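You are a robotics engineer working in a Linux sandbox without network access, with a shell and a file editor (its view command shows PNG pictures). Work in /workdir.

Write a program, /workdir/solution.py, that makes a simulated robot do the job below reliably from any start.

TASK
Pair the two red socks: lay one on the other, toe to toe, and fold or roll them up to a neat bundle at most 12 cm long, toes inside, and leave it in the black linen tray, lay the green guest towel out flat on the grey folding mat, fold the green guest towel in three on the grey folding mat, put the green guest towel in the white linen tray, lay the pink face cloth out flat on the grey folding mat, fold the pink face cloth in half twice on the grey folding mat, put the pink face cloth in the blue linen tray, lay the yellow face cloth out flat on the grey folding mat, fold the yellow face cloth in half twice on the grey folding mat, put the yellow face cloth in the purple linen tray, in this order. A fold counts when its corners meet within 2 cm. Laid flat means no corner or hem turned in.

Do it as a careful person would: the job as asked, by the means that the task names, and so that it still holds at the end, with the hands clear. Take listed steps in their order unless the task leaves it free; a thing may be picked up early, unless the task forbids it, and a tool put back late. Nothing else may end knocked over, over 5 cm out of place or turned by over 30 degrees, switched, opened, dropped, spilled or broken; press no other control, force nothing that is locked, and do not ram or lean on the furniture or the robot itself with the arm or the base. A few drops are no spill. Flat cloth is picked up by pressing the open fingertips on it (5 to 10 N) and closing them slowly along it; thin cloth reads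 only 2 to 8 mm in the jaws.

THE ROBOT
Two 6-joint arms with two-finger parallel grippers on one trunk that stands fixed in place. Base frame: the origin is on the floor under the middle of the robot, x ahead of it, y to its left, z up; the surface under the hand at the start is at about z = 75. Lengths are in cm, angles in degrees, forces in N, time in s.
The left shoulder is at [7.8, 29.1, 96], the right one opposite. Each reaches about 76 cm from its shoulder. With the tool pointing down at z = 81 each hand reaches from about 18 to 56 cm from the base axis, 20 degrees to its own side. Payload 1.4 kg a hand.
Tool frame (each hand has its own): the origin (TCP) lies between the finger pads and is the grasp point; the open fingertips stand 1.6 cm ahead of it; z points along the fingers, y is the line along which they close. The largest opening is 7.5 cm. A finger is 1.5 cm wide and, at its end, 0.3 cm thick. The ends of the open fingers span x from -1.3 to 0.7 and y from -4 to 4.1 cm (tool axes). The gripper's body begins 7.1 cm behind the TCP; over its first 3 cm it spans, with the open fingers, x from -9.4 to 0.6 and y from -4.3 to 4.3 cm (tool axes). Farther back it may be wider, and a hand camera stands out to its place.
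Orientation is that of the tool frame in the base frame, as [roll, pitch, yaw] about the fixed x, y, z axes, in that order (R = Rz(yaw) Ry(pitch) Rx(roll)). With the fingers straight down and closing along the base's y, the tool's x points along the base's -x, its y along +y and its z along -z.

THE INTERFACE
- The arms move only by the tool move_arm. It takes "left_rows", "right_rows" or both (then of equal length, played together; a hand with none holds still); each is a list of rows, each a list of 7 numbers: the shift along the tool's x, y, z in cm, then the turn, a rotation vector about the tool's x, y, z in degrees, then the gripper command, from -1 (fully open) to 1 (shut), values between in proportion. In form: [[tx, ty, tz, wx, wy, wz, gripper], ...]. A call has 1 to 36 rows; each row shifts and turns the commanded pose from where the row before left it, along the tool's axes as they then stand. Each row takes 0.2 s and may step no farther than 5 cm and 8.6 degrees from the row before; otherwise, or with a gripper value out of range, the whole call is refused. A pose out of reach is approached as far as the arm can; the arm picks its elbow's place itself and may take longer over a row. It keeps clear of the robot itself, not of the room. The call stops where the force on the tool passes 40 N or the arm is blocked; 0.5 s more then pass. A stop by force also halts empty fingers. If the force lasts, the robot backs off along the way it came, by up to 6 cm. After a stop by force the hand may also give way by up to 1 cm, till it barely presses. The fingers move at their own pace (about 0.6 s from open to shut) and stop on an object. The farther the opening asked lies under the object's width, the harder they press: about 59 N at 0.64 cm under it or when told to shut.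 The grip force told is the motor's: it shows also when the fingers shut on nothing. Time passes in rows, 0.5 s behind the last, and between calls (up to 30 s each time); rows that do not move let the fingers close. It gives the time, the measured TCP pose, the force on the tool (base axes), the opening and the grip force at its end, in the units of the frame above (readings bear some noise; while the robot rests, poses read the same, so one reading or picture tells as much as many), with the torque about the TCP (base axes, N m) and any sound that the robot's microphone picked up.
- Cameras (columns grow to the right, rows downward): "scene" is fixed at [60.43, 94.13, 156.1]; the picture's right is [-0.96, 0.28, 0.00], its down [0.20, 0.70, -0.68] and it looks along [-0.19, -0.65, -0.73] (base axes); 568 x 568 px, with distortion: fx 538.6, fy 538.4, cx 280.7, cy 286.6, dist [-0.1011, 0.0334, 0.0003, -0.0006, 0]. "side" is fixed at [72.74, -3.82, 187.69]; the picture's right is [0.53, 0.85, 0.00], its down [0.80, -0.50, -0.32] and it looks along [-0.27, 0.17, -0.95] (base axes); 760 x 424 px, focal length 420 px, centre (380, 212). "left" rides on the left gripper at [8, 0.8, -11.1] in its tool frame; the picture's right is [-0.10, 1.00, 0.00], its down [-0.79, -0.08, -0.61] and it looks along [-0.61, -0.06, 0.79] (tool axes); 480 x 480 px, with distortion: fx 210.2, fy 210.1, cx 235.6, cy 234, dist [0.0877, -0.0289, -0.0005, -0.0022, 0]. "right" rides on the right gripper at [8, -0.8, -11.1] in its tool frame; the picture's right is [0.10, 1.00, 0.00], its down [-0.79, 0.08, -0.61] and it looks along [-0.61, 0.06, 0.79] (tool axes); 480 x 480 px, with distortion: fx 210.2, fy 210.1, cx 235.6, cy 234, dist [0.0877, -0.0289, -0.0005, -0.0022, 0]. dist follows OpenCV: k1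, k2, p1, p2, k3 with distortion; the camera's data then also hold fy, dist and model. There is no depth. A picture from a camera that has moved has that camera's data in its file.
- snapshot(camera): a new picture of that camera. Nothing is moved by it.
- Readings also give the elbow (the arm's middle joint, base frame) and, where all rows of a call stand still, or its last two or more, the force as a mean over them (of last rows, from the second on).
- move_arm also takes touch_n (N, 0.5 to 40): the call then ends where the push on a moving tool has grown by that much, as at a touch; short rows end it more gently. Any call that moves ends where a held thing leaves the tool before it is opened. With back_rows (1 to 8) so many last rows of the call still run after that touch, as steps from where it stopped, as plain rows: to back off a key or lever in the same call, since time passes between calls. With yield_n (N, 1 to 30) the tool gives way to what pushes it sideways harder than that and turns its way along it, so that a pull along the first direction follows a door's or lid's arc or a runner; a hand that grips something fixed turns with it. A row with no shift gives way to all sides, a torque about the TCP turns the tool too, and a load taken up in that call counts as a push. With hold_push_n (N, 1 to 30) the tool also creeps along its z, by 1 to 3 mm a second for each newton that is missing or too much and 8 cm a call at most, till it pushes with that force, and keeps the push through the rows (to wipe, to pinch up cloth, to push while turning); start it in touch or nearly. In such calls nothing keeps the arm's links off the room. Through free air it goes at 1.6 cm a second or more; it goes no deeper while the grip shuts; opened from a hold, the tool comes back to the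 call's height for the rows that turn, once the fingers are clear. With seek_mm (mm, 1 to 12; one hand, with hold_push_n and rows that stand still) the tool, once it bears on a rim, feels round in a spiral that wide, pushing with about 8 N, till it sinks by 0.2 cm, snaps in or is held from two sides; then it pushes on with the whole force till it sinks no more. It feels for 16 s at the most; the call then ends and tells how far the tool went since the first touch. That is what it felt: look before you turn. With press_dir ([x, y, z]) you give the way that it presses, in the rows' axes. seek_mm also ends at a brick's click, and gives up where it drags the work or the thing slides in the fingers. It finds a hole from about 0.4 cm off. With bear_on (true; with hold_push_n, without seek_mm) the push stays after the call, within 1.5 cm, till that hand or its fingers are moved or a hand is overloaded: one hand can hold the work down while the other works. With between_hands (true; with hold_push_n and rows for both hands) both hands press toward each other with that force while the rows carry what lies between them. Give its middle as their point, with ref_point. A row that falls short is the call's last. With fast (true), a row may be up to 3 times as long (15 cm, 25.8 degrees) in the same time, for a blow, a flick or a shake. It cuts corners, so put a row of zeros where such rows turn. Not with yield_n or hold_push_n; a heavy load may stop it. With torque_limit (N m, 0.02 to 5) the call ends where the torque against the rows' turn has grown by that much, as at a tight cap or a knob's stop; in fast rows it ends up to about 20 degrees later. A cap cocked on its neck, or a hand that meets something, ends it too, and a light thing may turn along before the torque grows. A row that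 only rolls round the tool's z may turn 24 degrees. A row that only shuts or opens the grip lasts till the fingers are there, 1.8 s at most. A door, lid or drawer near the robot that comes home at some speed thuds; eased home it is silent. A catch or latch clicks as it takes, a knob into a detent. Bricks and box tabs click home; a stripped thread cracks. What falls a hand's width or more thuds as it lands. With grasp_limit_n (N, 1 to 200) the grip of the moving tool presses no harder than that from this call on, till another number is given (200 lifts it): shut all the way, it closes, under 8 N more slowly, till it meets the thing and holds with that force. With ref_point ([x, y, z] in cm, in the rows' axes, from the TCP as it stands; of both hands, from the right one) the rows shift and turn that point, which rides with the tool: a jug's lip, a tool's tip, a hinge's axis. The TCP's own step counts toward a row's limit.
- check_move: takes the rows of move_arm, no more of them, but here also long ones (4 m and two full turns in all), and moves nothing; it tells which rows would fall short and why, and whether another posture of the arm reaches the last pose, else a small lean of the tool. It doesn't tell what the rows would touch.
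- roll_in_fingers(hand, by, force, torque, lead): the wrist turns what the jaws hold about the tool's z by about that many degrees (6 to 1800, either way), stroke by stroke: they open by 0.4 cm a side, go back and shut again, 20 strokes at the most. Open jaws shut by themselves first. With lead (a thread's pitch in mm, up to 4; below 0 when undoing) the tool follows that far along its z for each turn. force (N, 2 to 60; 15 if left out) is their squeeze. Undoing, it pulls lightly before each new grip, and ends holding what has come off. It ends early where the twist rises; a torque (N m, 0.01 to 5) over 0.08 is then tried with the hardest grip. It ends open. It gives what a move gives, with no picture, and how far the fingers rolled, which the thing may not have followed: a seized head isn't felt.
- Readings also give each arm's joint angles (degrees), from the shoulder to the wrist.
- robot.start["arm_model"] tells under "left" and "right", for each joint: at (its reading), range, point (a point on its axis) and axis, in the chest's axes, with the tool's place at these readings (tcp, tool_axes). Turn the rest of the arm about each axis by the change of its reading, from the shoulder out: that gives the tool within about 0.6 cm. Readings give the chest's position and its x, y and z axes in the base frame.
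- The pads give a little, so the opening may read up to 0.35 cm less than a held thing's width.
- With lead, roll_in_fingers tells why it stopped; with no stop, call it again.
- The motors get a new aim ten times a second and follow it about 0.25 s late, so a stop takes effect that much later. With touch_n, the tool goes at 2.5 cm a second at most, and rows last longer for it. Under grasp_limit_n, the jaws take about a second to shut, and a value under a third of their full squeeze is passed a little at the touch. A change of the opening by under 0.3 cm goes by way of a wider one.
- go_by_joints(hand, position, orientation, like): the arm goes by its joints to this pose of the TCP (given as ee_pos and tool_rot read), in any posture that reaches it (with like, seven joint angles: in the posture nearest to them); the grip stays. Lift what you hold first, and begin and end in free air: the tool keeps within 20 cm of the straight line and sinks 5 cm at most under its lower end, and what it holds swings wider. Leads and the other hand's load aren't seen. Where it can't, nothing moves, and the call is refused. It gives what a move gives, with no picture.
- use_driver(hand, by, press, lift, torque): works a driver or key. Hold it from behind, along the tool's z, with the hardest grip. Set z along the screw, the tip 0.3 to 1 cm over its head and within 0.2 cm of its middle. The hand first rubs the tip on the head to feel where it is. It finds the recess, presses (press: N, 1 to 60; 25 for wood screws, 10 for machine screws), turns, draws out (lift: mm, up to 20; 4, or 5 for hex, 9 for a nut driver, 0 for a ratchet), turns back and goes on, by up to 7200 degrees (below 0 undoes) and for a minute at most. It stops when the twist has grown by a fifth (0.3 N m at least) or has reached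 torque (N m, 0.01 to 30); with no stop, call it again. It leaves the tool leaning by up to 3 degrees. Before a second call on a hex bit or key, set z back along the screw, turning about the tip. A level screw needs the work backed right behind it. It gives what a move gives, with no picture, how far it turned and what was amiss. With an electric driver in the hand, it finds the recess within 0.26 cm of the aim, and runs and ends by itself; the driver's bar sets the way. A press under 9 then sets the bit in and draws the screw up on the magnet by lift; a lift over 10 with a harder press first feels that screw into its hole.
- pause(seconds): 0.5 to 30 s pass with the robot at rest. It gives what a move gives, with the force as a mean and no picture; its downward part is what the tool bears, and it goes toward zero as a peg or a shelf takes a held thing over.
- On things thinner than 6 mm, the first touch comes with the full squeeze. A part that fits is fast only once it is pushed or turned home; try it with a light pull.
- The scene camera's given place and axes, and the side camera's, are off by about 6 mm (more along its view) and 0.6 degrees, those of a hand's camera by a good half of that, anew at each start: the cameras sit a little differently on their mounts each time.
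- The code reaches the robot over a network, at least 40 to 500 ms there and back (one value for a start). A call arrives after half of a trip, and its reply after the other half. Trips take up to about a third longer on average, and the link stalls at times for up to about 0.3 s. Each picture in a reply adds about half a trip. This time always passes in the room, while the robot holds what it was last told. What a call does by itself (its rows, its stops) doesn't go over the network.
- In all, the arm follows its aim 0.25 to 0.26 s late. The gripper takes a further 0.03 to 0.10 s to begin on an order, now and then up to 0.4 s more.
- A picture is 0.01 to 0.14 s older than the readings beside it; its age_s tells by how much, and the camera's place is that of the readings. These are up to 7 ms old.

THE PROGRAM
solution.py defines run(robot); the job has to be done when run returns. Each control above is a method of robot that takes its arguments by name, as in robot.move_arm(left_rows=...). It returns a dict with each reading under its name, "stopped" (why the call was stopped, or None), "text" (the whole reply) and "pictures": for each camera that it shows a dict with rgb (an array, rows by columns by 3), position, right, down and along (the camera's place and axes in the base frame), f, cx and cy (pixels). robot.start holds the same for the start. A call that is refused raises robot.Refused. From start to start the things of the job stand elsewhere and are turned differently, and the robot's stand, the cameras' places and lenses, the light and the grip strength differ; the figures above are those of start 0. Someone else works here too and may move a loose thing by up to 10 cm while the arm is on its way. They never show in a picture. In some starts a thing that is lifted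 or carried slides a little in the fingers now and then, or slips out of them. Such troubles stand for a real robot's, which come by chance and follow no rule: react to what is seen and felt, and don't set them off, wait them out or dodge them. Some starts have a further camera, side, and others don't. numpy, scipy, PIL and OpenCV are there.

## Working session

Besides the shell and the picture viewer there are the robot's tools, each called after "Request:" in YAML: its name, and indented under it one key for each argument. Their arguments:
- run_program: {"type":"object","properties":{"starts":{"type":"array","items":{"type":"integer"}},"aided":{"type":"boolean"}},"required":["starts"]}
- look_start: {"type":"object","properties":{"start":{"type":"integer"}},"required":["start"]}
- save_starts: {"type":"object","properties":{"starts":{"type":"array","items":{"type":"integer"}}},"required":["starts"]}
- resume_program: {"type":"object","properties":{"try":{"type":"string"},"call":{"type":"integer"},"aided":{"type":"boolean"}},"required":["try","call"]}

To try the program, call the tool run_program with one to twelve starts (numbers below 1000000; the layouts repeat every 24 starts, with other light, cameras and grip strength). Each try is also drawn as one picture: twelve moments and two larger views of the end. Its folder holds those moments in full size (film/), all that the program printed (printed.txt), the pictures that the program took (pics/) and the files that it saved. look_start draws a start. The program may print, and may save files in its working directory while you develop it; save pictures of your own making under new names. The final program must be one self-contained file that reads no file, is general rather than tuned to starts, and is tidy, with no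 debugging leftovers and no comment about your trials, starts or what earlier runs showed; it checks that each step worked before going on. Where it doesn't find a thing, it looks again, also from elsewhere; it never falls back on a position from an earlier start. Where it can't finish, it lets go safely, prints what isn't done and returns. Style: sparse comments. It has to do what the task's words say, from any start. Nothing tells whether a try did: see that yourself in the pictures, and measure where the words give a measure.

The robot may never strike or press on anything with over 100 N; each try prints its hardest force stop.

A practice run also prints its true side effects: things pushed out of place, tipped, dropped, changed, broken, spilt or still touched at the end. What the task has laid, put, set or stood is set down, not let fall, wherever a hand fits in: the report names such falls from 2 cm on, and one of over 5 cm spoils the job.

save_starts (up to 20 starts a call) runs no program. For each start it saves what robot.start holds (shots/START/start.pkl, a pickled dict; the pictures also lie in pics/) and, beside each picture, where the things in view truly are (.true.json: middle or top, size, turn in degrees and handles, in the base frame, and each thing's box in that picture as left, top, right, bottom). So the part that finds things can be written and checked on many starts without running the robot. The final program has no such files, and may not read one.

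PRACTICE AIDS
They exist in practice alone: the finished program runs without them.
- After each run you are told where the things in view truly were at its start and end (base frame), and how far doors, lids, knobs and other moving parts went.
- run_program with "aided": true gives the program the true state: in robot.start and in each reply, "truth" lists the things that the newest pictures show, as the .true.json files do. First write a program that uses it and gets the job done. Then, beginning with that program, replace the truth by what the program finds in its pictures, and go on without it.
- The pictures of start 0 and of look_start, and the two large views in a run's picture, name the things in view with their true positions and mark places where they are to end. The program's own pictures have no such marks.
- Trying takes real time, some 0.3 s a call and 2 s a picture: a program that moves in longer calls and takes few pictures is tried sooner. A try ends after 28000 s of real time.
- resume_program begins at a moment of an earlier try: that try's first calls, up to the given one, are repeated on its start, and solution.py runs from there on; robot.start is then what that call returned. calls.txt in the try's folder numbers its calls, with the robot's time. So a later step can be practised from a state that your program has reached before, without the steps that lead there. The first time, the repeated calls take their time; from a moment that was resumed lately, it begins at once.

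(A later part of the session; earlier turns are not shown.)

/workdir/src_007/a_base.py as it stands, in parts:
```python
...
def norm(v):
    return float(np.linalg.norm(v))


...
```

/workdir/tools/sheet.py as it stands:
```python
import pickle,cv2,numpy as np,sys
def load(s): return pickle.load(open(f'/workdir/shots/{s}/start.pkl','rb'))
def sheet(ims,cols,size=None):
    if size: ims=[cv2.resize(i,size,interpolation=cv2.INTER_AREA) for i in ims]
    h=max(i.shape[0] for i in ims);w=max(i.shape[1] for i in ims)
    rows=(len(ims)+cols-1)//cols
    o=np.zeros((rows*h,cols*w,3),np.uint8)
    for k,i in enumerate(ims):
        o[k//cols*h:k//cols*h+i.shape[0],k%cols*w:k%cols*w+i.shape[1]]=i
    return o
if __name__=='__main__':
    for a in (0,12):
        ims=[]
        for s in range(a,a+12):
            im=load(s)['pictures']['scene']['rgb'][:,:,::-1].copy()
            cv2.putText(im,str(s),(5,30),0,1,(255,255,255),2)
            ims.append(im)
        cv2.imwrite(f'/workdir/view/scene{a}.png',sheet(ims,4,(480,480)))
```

View /workdir/view/a.png

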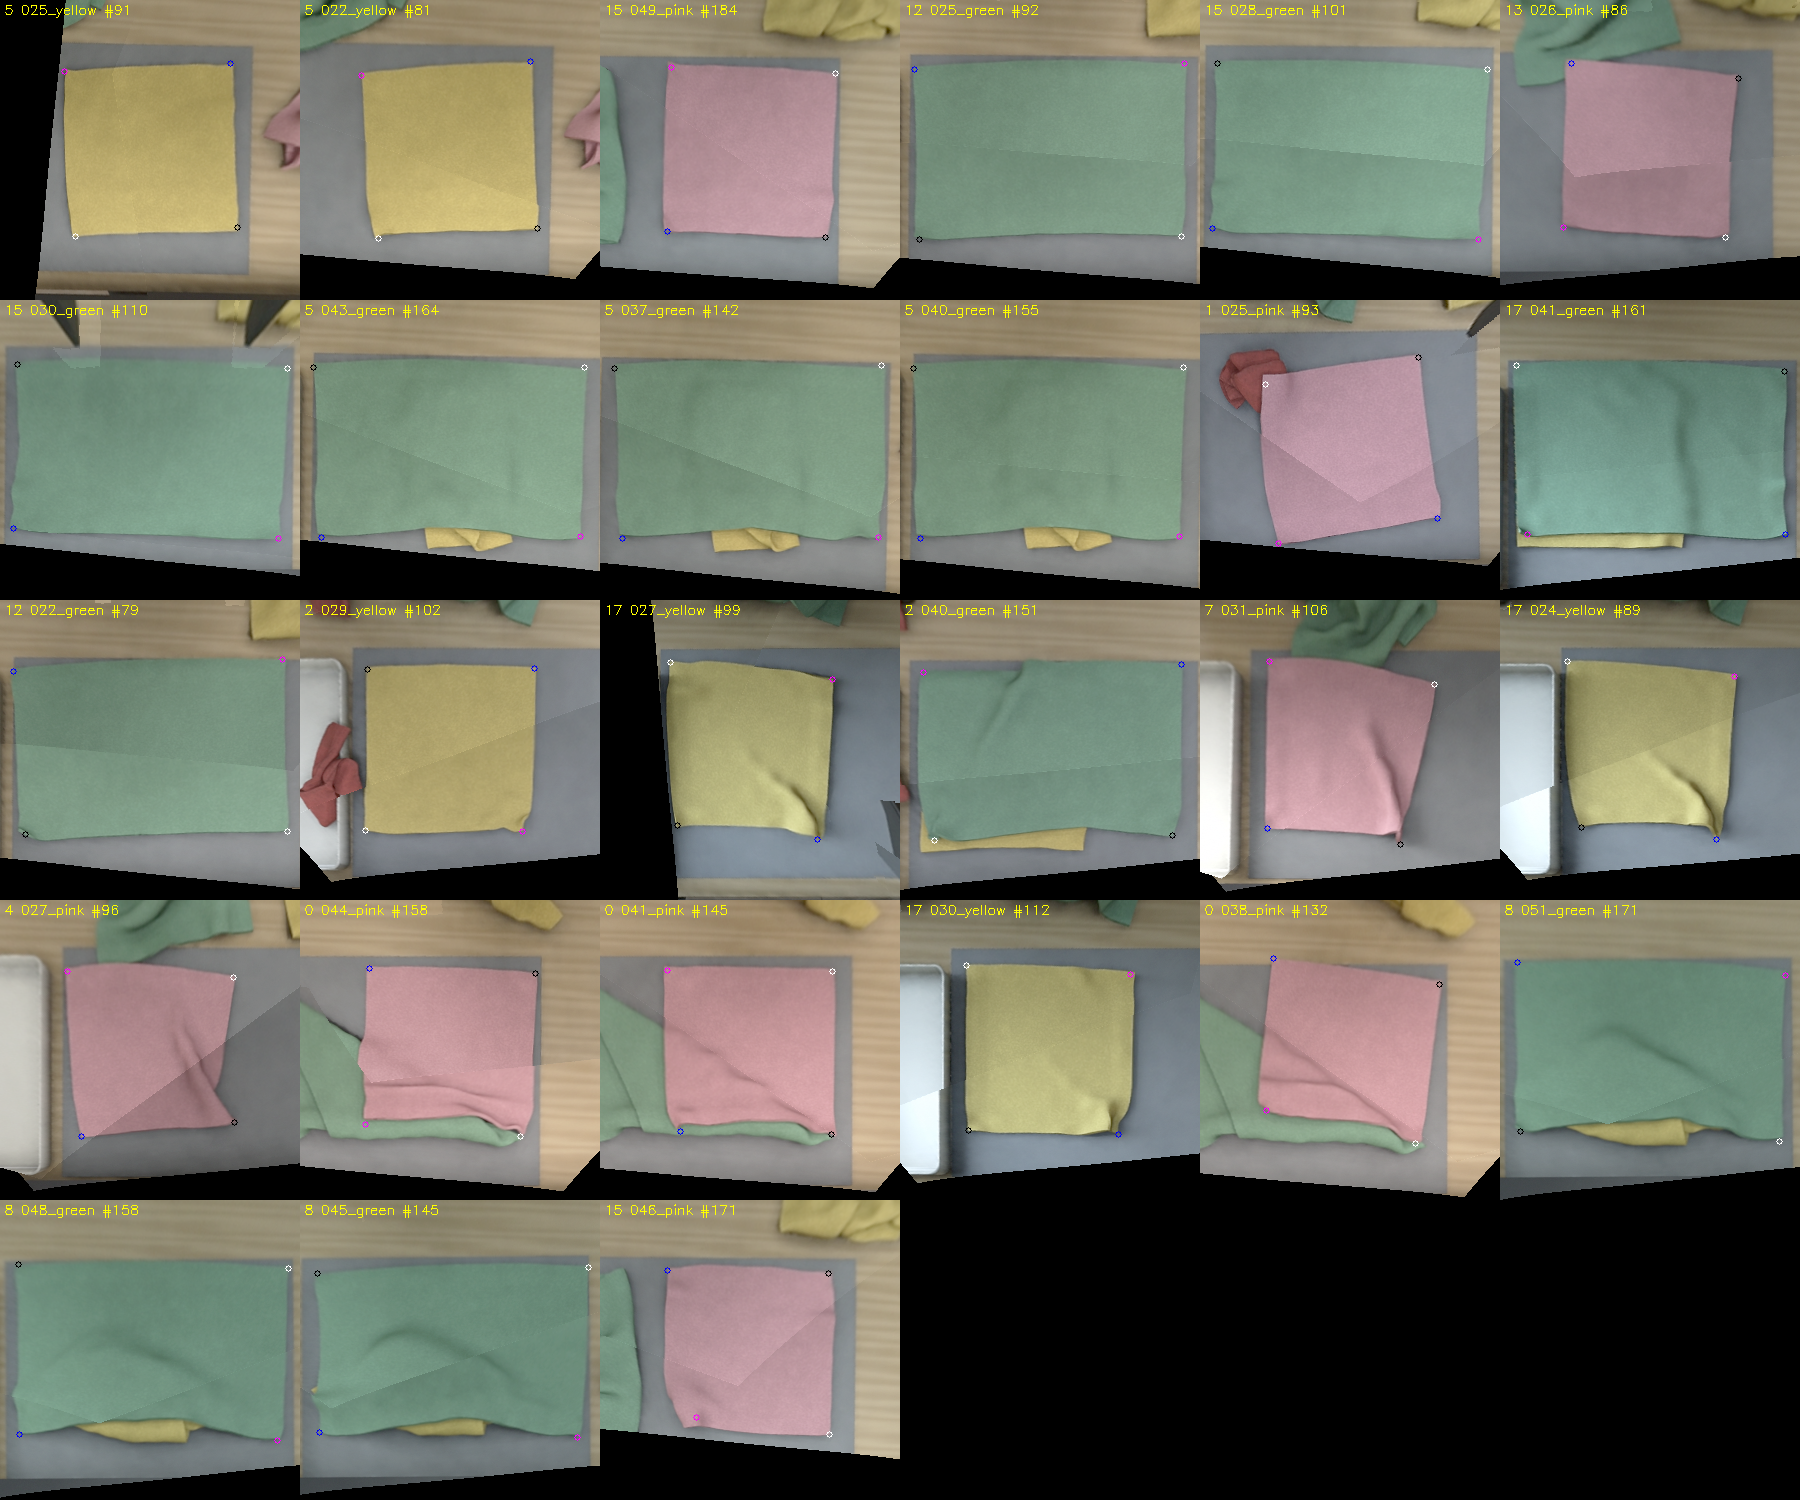

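```bash
cd /workdir; export OMP_NUM_THREADS=1 OPENBLAS_NUM_THREADS=1; ls runs/007_start7/pics | head -5; cat runs/007_start7/pics/$(ls runs/007_start7/pics | grep left.json | sed -n 3p) | head -c 700; echo; cat > /tmp/mv.py <<'E'
import pickle,glob,json,sys,numpy as np,os
sys.path.insert(0,'/workdir/tools')
from vs import G
from scipy.spatial.transform import Rotation
A=[]
for run in sorted(glob.glob('runs/007_*')):
    f=open(run+'/log.pkl','rb'); last=None; k=0; L=[]
    try:
        while 1: L.append(pickle.load(f))
    except EOFError: pass
    js=sorted(j for j in glob.glob(run+'/pics/*.json') if 'true' not in j and not os.path.basename(j).startswith('000'))
    snaps=[]
    for n,kw,r,t in L:
        if n=='move_arm': last=r
        if n=='snapshot': snaps.append((kw['camera'],last))
    if len(js)!=len(snaps): print(run,len(js),len(snaps)); continue
    M={'left':[],'right':[]}
    for j,(c,r) in zip(js,snaps):
        if c not in M or r is None: continue
        d=json.load(open(j)); R=Rotation.from_euler('xyz',r[c+'_tool_rot'],degrees=True).as_matrix()
        M[c].append((R.T@(np.array(d['position'])-r[c+'_ee_pos']),j))
    for c,m in M.items():
        P=np.array([x[0] for x in m]); e=np.linalg.norm(P-np.median(P,0),axis=1); A+=list(zip(e,[x[1] for x in m]))
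e=np.array([a[0] for a in A]); print(len(e),np.percentile(e,[50,75,90,95,98,100]).round(2)); print(np.median(P,0))
E
python3 /tmp/mv.py
```

```text
000_left.json
000_left.png
000_right.json
000_right.png
000_scene.json
{"position": [21.7, -11.42, 92.45], "right": [-0.0247, 0.9982, -0.0559], "down": [0.7779, 0.0543, 0.626], "along": [0.6279, -0.028, -0.7778], "f": 210.2, "cx": 235.6, "cy": 234.0, "fy": 210.1, "dist": [0.0877, -0.0289, -0.0005, -0.0022, 0], "model": "radial", "age_s": 0.039}
653 [0.06 0.09 0.12 0.16 0.2  0.36]
[  8.00590746  -0.82083746 -11.05281798]
```

```bash
cd /workdir; export OMP_NUM_THREADS=1 OPENBLAS_NUM_THREADS=1; python3 - <<'E'
import pickle,glob,collections,re
c=collections.Counter()
for run in sorted(glob.glob('runs/00[57]_*')):
    f=open(run+'/log.pkl','rb')
    try:
        while 1:
            n,kw,r,t=pickle.load(f)
            if n=='move_arm':
                if r['stopped']: c['STOP '+re.sub(r'[\d.]+','N',r['stopped'])[:200]]+=1
                for l in r['text'].split('\n'):
                    if not l.startswith(('time_s','left_','right_','chest')): c[re.sub(r'-?[\d.]+','N',l)[:150]]+=1
    except EOFError: pass
for k,v in c.most_common(32): print(v,k)
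E
```

```text
1359 left joints allow a turn about the tool's z of: [N, N]
1235 right joints allow a turn about the tool's z of: [N, N]
112 stops so far: N, the hardest at N N
109 stops so far: N
36 STOP stopped in row N (right hand): the force on the tool changed by as much as was asked; the commanded pose now lies on the row's line, as far along as the tool got
36 stopped in row N (right hand): the force on the tool changed by as much as was asked; the commanded pose now lies on the row's line, as far along as t
35 STOP stopped in row N (left hand): the force on the tool changed by as much as was asked; the commanded pose now lies on the row's line, as far along as the tool got
35 stopped in row N (left hand): the force on the tool changed by as much as was asked; the commanded pose now lies on the row's line, as far along as th
34 left hand out of reach, approached as far as the arm can: row N (row N: the arm would meet the other arm; short by N cm and N degrees)
15 right hand out of reach, approached as far as the arm can: row N (row N: the arm would meet the robot's body; short by N cm and N degrees)
10 right hand out of reach, approached as far as the arm can: row N (row N: the arm would meet the other arm; short by N cm and N degrees)
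7 STOP stopped in row N (left hand): the held thing left the tool; the commanded pose is now the measured one
7 stopped in row N (left hand): the held thing left the tool; the commanded pose is now the measured one
4 the right forearm leant on something, up to N N
3 right hand out of reach, approached as far as the arm can: row N (row N: joint N at its end (N is at the shoulder); short by N cm and N degrees)
3 the left forearm leant on something, up to N N
3 STOP stopped in row N (left hand): the force on the tool passed its limit at N N (the readings are from after the stop); the commanded pose is now the measured one
3 stopped in row N (left hand): the force on the tool passed its limit at N N (the readings are from after the stop); the commanded pose is now the meas
3 left hand out of reach, approached as far as the arm can: row N (row N: the arm is stretched; short by N cm and N degrees)
2 left hand out of reach, approached as far as the arm can: row N (row N: joint N at its end (N is at the shoulder); short by N cm and N degrees)
2 STOP stopped in row N (right hand): the held thing left the tool; the commanded pose is now the measured one
2 stopped in row N (right hand): the held thing left the tool; the commanded pose is now the measured one
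2 right hand out of reach, approached as far as the arm can: row N (row N: the arm can't take that pose from this posture; short by N cm and N degrees)
2 STOP stopped in row N (right hand): the force on the tool passed its limit at N N (the readings are from after the stop); the commanded pose is now the measured one
2 stopped in row N (right hand): the force on the tool passed its limit at N N (the readings are from after the stop); the commanded pose is now the mea
1 right hand out of reach, approached as far as the arm can: row N (row N: the arm is stretched; short by N cm and N degrees)
1 STOP stopped in row N (right hand): the arm was blocked (forearm on the other arm); the commanded pose is now the measured one
1 stopped in row N (right hand): the arm was blocked (forearm on the other arm); the commanded pose is now the measured one
1 left hand out of reach, approached as far as the arm can: row N (row N: the arm can't take that pose from this posture; short by N cm and N degrees)
1 STOP stopped in row N (left hand): the arm was blocked (arm near the other arm); the commanded pose is now the measured one
1 stopped in row N (left hand): the arm was blocked (arm near the other arm); the commanded pose is now the measured one
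```

```bash
cd /workdir; wc -l src/*; cat build.sh
```

```text
  147 src/a_base.py
  119 src/b_view.py
  109 src/c_world.py
  217 src/d_rig.py
   56 src/dev.py
  189 src/e_see.py
  151 src/f_hands.py
  240 src/g_cloth.py
   70 src/x_e1.py
  100 src/x_e2.py
   31 src/x_map.py
   30 src/x_map2.py
   83 src/x_prim.py
 1542 total
#!/bin/bash
cd /workdir/src; out=/workdir/solution.py; : > $out
for f in "$@"; do cat $f.py >> $out; printf '\n\n' >> $out; done
python3 -c "import ast;ast.parse(open('$out').read())"
```

```bash
cd /workdir; cat src/a_base.py src/b_view.py
```

```text
import math

import cv2
import numpy as np
from scipy import ndimage, optimize
from scipy.spatial.transform import Rotation

HANDS = ("left", "right")
SIDE = {"left": 1.0, "right": -1.0}
UP = np.array([0.0, 0.0, 1.0])
OPEN, SHUT = -1.0, 1.0


class Failed(Exception):
    pass


# ---------------------------------------------------------------- geometry

def vec(*a):
    return np.array(a, float)


def norm(v):
    return float(np.linalg.norm(v))


def unit(v):
    return np.asarray(v, float) / (norm(v) + 1e-12)


def at(xy, z):
    return vec(xy[0], xy[1], z)


def perp(v):
    return vec(-v[1], v[0])


def heading(v):
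    return math.degrees(math.atan2(v[1], v[0]))


def toward(deg):
    return vec(math.cos(math.radians(deg)), math.sin(math.radians(deg)))


def wrap(deg, period=360.0):
    return (deg + period / 2) % period - period / 2


def rot(rotvec_deg):
    return cv2.Rodrigues(np.radians(np.asarray(rotvec_deg, float)))[0]


def rotvec(R):
    return np.degrees(Rotation.from_matrix(R).as_rotvec())


def tool_frame(yaw, lean=0.0):
    """Fingers down, camera looking along `yaw`; `lean` swings the fingers that way."""
    angles = np.stack(np.broadcast_arrays(yaw, -np.asarray(lean)), -1)
    return Rotation.from_euler("ZY", angles, degrees=True).as_matrix() * [-1, 1, -1]


def tipped(way, deg):
    """The turn that swings fingers that point down by `deg` toward the level direction `way`."""
    return rot(at(-perp(way), 0) * deg)


def raised(pts, z):
    pts = np.asarray(pts, float)
    return np.concatenate([pts[..., :2], np.full(pts.shape[:-1] + (1,), z)], -1)


def rectangle(centre, yaw, size):
    u, v = toward(yaw) * size[0] / 2, toward(yaw + 90) * size[1] / 2
    return np.array([u + v, v - u, -u - v, u - v]) + centre


# ---------------------------------------------------------------- arm

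SHOULDER_Z, UPPER, FORE, WRIST, FINGER, CRANK, TIP = 96.0, 26.4, (24.5, 6.0), 7.4, 16.63, 4.4, 1.6
LIMITS = np.array([[-145, 170], [-85, 115], [26, 172], [-85, 85], [5, 175], [-114, 114]], float)
PLATE = vec(15.4, 41.5, 85.5)  # how far the robot's base plate reaches in x, y and z

# the hand as balls in tool axes: place, radius with the robot's own margin, lowest height allowed
HAND_BALLS = np.array([(x, s * y, z, r, low) for x, y, z, r, low in (
    (0, 2.5, 0.5, 2.7, 70), (-1, 3.5, -4, 4.0, 77.3), (-1.8, 3.5, -8.6, 3.3, 79.5), (-7, 3.5, -8.6, 4.7, 79.5))
    for s in (1, -1)] + [(-4.4, 0, -13, 4.2, 81), (3, 0, -12, 2.4, 79.5), (8, 0, -11.5, 2.9, 79.7)])
RADII = np.r_[HAND_BALLS[:, 3], [4.8] * 7]


def arm_base(hand):
    return vec(6.0, 30.0 * SIDE[hand])


def forward(hand, q):
    """TCP, tool axes and the centres of the arm's balls, for one set of joint angles or many."""
    s, j = SIDE[hand], np.radians(q).T[..., None]
    az, lift, pitch = -s * j[0], j[1] + j[2] - math.pi / 2, j[1] + j[2] + j[3] - math.pi / 2
    out = np.concatenate([np.cos(az), np.sin(az), 0 * az], -1)
    shoulder = at(arm_base(hand), SHOULDER_Z) + 2 * out
    elbow = shoulder + UPPER * (np.sin(j[1]) * out + np.cos(j[1]) * UP)
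    wrist = elbow + np.cos(lift) * (FORE[0] * out + FORE[1] * UP) + np.sin(lift) * (FORE[1] * out - FORE[0] * UP)
    centre = wrist + WRIST * (np.cos(pitch) * out - np.sin(pitch) * UP)
    R = (Rotation.from_euler("ZYZ", np.concatenate([az, pitch, s * (j[4] - math.pi / 2)], -1))
         * Rotation.from_euler("XY", np.concatenate([-s * j[5], 0 * az + math.pi / 2], -1))).as_matrix()
    p = centre + R @ vec(CRANK, 0, FINGER)
    links = [centre] + [wrist + t * (elbow - wrist) for t in (0, 0.25, 0.5, 0.75, 1)] + [(shoulder + elbow) / 2]
    return p, R, np.concatenate([p[..., None, :] + HAND_BALLS[:, :3] @ R.swapaxes(-1, -2), np.stack(links, -2)], -2)


def inverse(hand, p, R):
    """Joint angles with the elbow up, for one pose or many; beyond the arm's length the elbow overstretches."""
    s, fore = SIDE[hand], math.hypot(*FORE)
    (yx, yy, yz), (zx, zy, zz) = R[..., 1].T, R[..., 2].T
    cx, cy, cz = (p - FINGER * R[..., 2] - CRANK * R[..., 0] - at(arm_base(hand), SHOULDER_Z)).T
    az = np.arctan2(cy, cx)
    ca, sa = np.cos(az), np.sin(az)
    pitch, swing = np.arctan2(-zz, zx * ca + zy * sa), np.arcsin(0.999999 * (zy * ca - zx * sa))
    cp, sp = np.cos(pitch), np.sin(pitch)
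    r, h = np.hypot(cx, cy) - 2.0 - WRIST * cp, cz + WRIST * sp
    far = np.hypot(r, h)
    d = np.minimum(np.maximum(far, 2.0), UPPER + fore - 1e-3)
    q2 = np.arctan2(r, h) - np.arccos((UPPER ** 2 + d * d - fore ** 2) / (2 * UPPER * d))
    q3 = np.arccos((d * d - UPPER ** 2 - fore ** 2) / (2 * UPPER * fore)) + math.atan2(FORE[1], FORE[0])
    out = yx * ca + yy * sa
    roll = np.arctan2(out * sp + yz * cp, (yy * ca - yx * sa) * np.cos(swing) - (out * cp - yz * sp) * np.sin(swing))
    return np.degrees([-s * az, q2, q3 - 0.1 * (far - d), pitch - q2 - q3 + math.pi / 2,
                       math.pi / 2 + s * swing, -s * roll]).T


def body_gap(hand, pts):
    """Room left between the hand and the robot's plate, its mast or the upper arm."""
    own = pts[:, :len(HAND_BALLS)]
    over = np.abs(own) - PLATE
    gaps = [np.linalg.norm(np.maximum(over, 0), axis=-1) + np.minimum(over.max(-1), 0),
            np.linalg.norm(own[..., :2], axis=-1) - 5.0,
            np.linalg.norm(own - pts[:, -1:], axis=-1) - 4.5,
            np.linalg.norm(own - at(arm_base(hand), SHOULDER_Z - 2), axis=-1) - 6.0]
    return (np.min(gaps, 0) - HAND_BALLS[:, 3]).min(1)


def arm_gap(a, b):
    d = np.linalg.norm(a[..., :, None, :] - b[..., None, :, :], axis=-1)
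    return (d - RADII[:, None] - RADII).min((-1, -2))
# ---------------------------------------------------------------- pictures

TABLE_Z, MAT_Z, RIM_Z = 75.0, 75.3, 78.0
MAT_SIZE = (34.0, 43.0)

# log(R/G), log(B/G) against the grey of the mat
TINTS = {"grey": (0.0, 0.0), "wood": (0.17, -0.30), "red": (0.85, -0.10), "green": (-0.36, -0.30),
         "pink": (0.43, 0.05), "yellow": (0.17, -0.76), "blue": (-0.28, 0.27), "purple": (0.21, 0.43)}
TINT_NAMES = list(TINTS)
TINT_TABLE = np.array(list(TINTS.values()), np.float32)
CLOTH_COLOURS = ("red", "green", "pink", "yellow")
# how well a log brightness, taken against the mat's, suits each kind of grey
GREYS = {"black": ((-0.45, -0.1), (1, -1)), "white": ((-1.0, -0.4, 0.0, 0.4), (-1, 0, 0.3, 1)),
         "grey": ((-0.7, -0.4, 0.25, 0.5), (-0.6, 1, 1, -0.6))}

# outlines of the two open fingers about their tips, in the left camera's picture
FINGER_OUTLINES = (((-23.6, 33.6), (-7.6, 10.8), (0, 0), (3.6, 4.8), (5, 17), (4.8, 40)),
                   ((-0.8, 37.6), (-2.8, 7.6), (0, 0), (7.2, 7.6), (17, 23.6), (33, 36)))
FINGERTIPS = np.array([[0.75, -3.92, 1.6], [0.75, 3.92, 1.6]])


def sample(img, uv, outside=0.0):
    uv = np.asarray(uv, np.float32)
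    flat = uv if uv.ndim == 3 else uv.reshape(1, -1, 2)
    out = cv2.remap(img, flat, None, cv2.INTER_LINEAR, borderValue=(outside,) * 4)
    return out.reshape(uv.shape[:-1] + img.shape[2:])


def nearest_tint(ch):
    d = ((ch[..., None, :2] - TINT_TABLE) ** 2).sum(-1)
    return d.argmin(-1), np.sqrt(d.min(-1))


class View:
    """A picture with its camera; R's columns are the picture's right, down and along."""

    def __init__(self, name, pic):
        self.name, self.rgb = name, np.ascontiguousarray(pic["rgb"])
        self.pos = np.array(pic["position"], float)
        u, _, vt = np.linalg.svd(np.array([pic["right"], pic["down"], pic["along"]], float).T)
        self.R = u @ vt
        self.K = np.array([[pic["f"], 0, pic["cx"]], [0, pic.get("fy", pic["f"]), pic["cy"]], [0, 0, 1]], float)
        self.dist = np.array(pic.get("dist", np.zeros(5)), float)
        a = np.log(cv2.GaussianBlur(self.rgb.astype(np.float32), (0, 0), 0.7) + 4)
        self.ch = np.dstack([a[..., 0] - a[..., 1], a[..., 2] - a[..., 1], a[..., 1]])
        self.free = np.ones(self.rgb.shape[:2], np.float32)

    def project(self, pts):
        c = (np.asarray(pts, float) - self.pos) @ self.R
        depth = np.maximum(c[..., 2], 1e-3)
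        x, y = c[..., 0] / depth, c[..., 1] / depth
        r2 = x * x + y * y
        k1, k2, p1, p2, k3 = self.dist
        f = 1 + r2 * (k1 + r2 * (k2 + r2 * k3))
        u = self.K[0, 0] * (x * f + 2 * p1 * x * y + p2 * (r2 + 2 * x * x)) + self.K[0, 2]
        v = self.K[1, 1] * (y * f + p1 * (r2 + 2 * y * y) + 2 * p2 * x * y) + self.K[1, 2]
        return np.where((r2 < 2.6)[..., None], np.stack([u, v], -1), -1e4)

    def ideal(self, uv):
        n = cv2.undistortPoints(np.asarray(uv, float).reshape(-1, 1, 2), self.K, self.dist).reshape(-1, 2)
        return np.c_[n, np.ones(len(n))]

    def on_plane(self, uv, z):
        d = self.ideal(uv) @ self.R.T
        return self.pos + d * ((z - self.pos[2]) / np.minimum(d[:, 2], -1e-3))[:, None]

    def balance(self, cast, places):
        """Takes colour cast and exposure out, judged by the mat and the wood around it; returns them."""
        uv = self.project(places)
        s = sample(self.ch, uv)[sample(self.free, uv) > 0.99]
        s = s[s[:, 2] > 3.5]
        for reach in (0.2, 0.12, 0.08):
            kind, off = nearest_tint(s - cast)
            good = (kind < 2) & (off < reach)
            if good.sum() > 30:
                cast = np.median(s[good] - np.c_[TINT_TABLE[kind[good]], 0.15 * kind[good]], 0)
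        self.ch -= cast
        return cast

    def fingertips(self, guesses):
        """Where the open fingers' tips stand in a hand's picture."""
        img, found = np.log(cv2.GaussianBlur(self.rgb.astype(np.float32), (0, 0), 0.7) + 8), []
        outlines = np.array(FINGER_OUTLINES, float)
        if self.name == "right":
            outlines = outlines[::-1, ::-1] * [-1, 1]
        shifts = np.mgrid[-14:14.1:0.5, -12:12.1:0.5].reshape(2, -1).T
        for guess, outline in zip(guesses, outlines):
            score = np.zeros(len(shifts))
            for a, b in zip(outline, outline[1:]):
                out = -perp(unit(b - a)) * 1.8
                pts = guess + shifts[:, None] + np.linspace(a, b, 6)[1:-1]
                step = np.linalg.norm(sample(img, pts + out) - sample(img, pts - out), axis=-1)
                score += np.minimum(step, 0.9).sum(1)
            found.append(guess + shifts[score.argmax()])
        return np.array(found)

    def mat_edges(self, corners, reach):
        """Rows (side, ideal ray) where grey turns to wood within `reach` pixels of the mat's outline."""
        found, steps = [], np.arange(-reach - 6, reach + 7.0)
        for k in range(4):
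            a, b = corners[k], corners[(k + 1) % 4]
            pts, along = np.linspace(a, b, 34)[2:-2], unit(b - a)
            uv = self.project(pts)
            t = self.project(pts + 0.1 * along) - uv
            n = np.c_[-t[:, 1], t[:, 0]] / (np.linalg.norm(t, axis=1)[:, None] + 1e-9)
            n *= np.sign(((self.project(pts - 0.1 * at(perp(along), 0)) - uv) * n).sum(1))[:, None]
            grid = uv[:, None] + steps[None, :, None] * n[:, None]
            s, free = sample(self.ch, grid), sample(self.free, grid) > 0.99
            w, off = (s[..., 0] * 0.17 - s[..., 1] * 0.3) / 0.119, np.abs(s[..., 0] * 0.3 + s[..., 1] * 0.17) / 0.345
            grey = free & (np.abs(w) < 0.4) & (off < 0.08) & (np.abs(s[..., 2] + 0.15) < 0.7)
            wood = free & (w > 0.55) & (w < 1.6) & (off < 0.1) & (s[..., 2] > -1.0)
            hit = (w[:, 6:-6] < 0.5) & (w[:, 7:-5] >= 0.5) & wood[:, 8:-4] & wood[:, 9:-3]
            for j in range(5):
                hit &= grey[:, j:j - 12]
            for i in np.flatnonzero(hit.any(1)):
                j = 6 + min(np.flatnonzero(hit[i]), key=lambda j: abs(steps[j + 6]))
                found.append([k, *(uv[i] + n[i] * (steps[j] + (0.5 - w[i, j]) / (w[i, j + 1] - w[i, j])))])
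        found = np.array(found).reshape(-1, 3)
        return np.c_[found[:, 0], self.ideal(found[:, 1:])] if len(found) else np.zeros((0, 4))
```

```bash
cd /workdir; cat src/c_world.py
```

```text
# ---------------------------------------------------------------- calibration

PLAIN_CAST = vec(0.0, 0.0, 4.4)


class World:
    """Running estimate of the mat's place and of how joints and cameras differ from their readings."""

    SLOT = {"left": 3, "right": 18, "scene": 33, "side": 39}

    def __init__(self):
        arm = [1, 1, 1, 3, 2.5, 2.5] + [0.8, 1.2, 0.8] + [0.3] * 3 + [0.35] * 3
        fixed = [0.6] * 3 + [0.5] * 3
        self.x = np.zeros(45)
        self.info = np.diag(1 / np.array([4, 4, 4] + arm * 2 + fixed * 2, float) ** 2)
        self.cast, self.fixed = {}, set()

    def mat(self, x=None, shrink=0.0):
        x = self.x if x is None else x
        return rectangle(x[:2], x[2], np.array(MAT_SIZE) - 2 * shrink)

    def bias(self, hand, q, x=None):
        x = (self.x if x is None else x)[self.SLOT[hand]:]
        j = np.radians(q).T
        a, b, c = j[1], j[1] + j[2] - math.radians(104), j[1] + j[2] + j[3] - math.pi / 2
        load = [0.8 * np.sin(a) + 0.5 * np.cos(b) - 0.6, np.cos(b) + 0.3 * np.cos(c) - 0.9, np.cos(c)]
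        d = np.zeros_like(q) + x[:6]
        d[..., 1:4] += x[6:9] * np.array(load).T
        return d

    def true_pose(self, hand, read, x=None):
        q = inverse(hand, *read)
        return forward(hand, q + self.bias(hand, q, x))[:2]

    def read_joints(self, hand, p, R):
        q = inverse(hand, p, R)
        return q - self.bias(hand, q - self.bias(hand, q))

    def camera(self, name, given, read, x):
        """True place and axes of a camera; x may end in six numbers for this picture's own error."""
        i = self.SLOT[name]
        if name not in HANDS:
            return given[0] + x[i:i + 3], rot(x[i + 3:i + 6]) @ given[1]
        p, R = self.true_pose(name, read, x)
        if len(x) > 45:
            p, R = p + x[45:48], rot(x[48:51]) @ R
        return (p + R @ (read[1].T @ (given[0] - read[0]) + x[i + 9:i + 12]),
                R @ rot(x[i + 12:i + 15]) @ read[1].T @ given[1])

    def place(self, view, read=None, tips=False, own=True):
        """Puts the picture's camera where it truly is, and learns from it."""
        name, given = view.name, (view.pos, view.R)
        view.pos, view.R = self.camera(name, given, read, self.x)
        spread = (np.mgrid[-16:32:1.5, -30:30:1.5].reshape(2, -1).T @ rot([0, 0, self.x[2]])[:2, :2].T) + self.x[:2]
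        first = name not in self.cast
        self.cast[name] = view.balance(self.cast.get(name, PLAIN_CAST), raised(spread, MAT_Z))
        if name in self.fixed:
            return view
        seen = None
        if tips:
            guess = (FINGERTIPS @ read[1].T + read[0] - given[0]) @ given[1] @ view.R.T + view.pos
            seen = view.ideal(view.fingertips(view.project(guess)))[:, :2]
        own_info = np.diag(1 / np.array([0.25] * 3 + [0.45] * 3) ** 2)
        prior, x0 = np.block([[self.info, np.zeros((45, 6))], [np.zeros((6, 45)), own_info]]), np.r_[self.x, np.zeros(6)]
        i = self.SLOT[name]
        used = [0, 1, 2] + (list(range(i, i + 15)) + list(range(45, 51)) if name in HANDS else list(range(i, i + 6)))
        f, x = view.K[0, 0], x0.copy()

        def misfit(x, edges):
            pos, R = self.camera(name, given, read, x)
            c = raised(self.mat(x), MAT_Z) - pos
            n = (np.cross(c, np.roll(c, -1, 0)) @ R)[edges[:, 0].astype(int)]
            r = f * (n * edges[:, 1:]).sum(1) / np.linalg.norm(n[:, :2], axis=1) / 1.5
            if seen is None:
                return r
            mount = x[i + 9:i + 15]
            c = (FINGERTIPS - read[1].T @ (given[0] - read[0]) - mount[:3]) @ rot(mount[3:]) @ read[1].T @ given[1]
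            return np.r_[r, f * (c[:, :2] / c[:, 2:] - seen).ravel() / 1.2]

        H = prior
        for reach, scales in ((38 if first else 14, (20, 6, 2)), (5, (1, 1))):
            edges = view.mat_edges(raised(self.mat(x), MAT_Z), reach)
            if len(edges) < 8:
                break
            for scale in scales:
                r = misfit(x, edges)
                J = np.zeros((len(r), 51))
                for k in used:
                    J[:, k] = (misfit(x + 1e-3 * np.eye(51)[k], edges) - r) / 1e-3
                w = 1 / (1 + (r / scale) ** 2)
                H = prior + J.T @ (J * w[:, None])
                x = x - np.linalg.solve(H, J.T @ (w * r) + prior @ (x - x0))
            view.pos, view.R = self.camera(name, given, read, x)
        view.edges = np.bincount(edges[:, 0].astype(int), minlength=4)
        self.x = x[:45]
        self.info = H[:45, :45] - H[:45, 45:] @ np.linalg.solve(H[45:, 45:], H[45:, :45])
        view.pos, view.R = self.camera(name, given, read, x if own else self.x)
        if name not in HANDS and (view.edges > 6).sum() >= 3:
            self.fixed.add(name)
        return view

    def find_mat(self, views):
        """First guess at the mat: the grey rectangle that has wood around it."""
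        for view in views:
            view.balance(PLAIN_CAST, raised(np.mgrid[20:70:2, -45:45:2].reshape(2, -1).T, MAT_Z))
        patch = Patch(views, "grey", vec(40, 0), 70, MAT_Z, 0.5)
        score, place, yaw = patch.fit_rectangle(MAT_SIZE, range(-20, 21, 2), 0.4)
        self.x[:3] = *place, yaw
        return score
```

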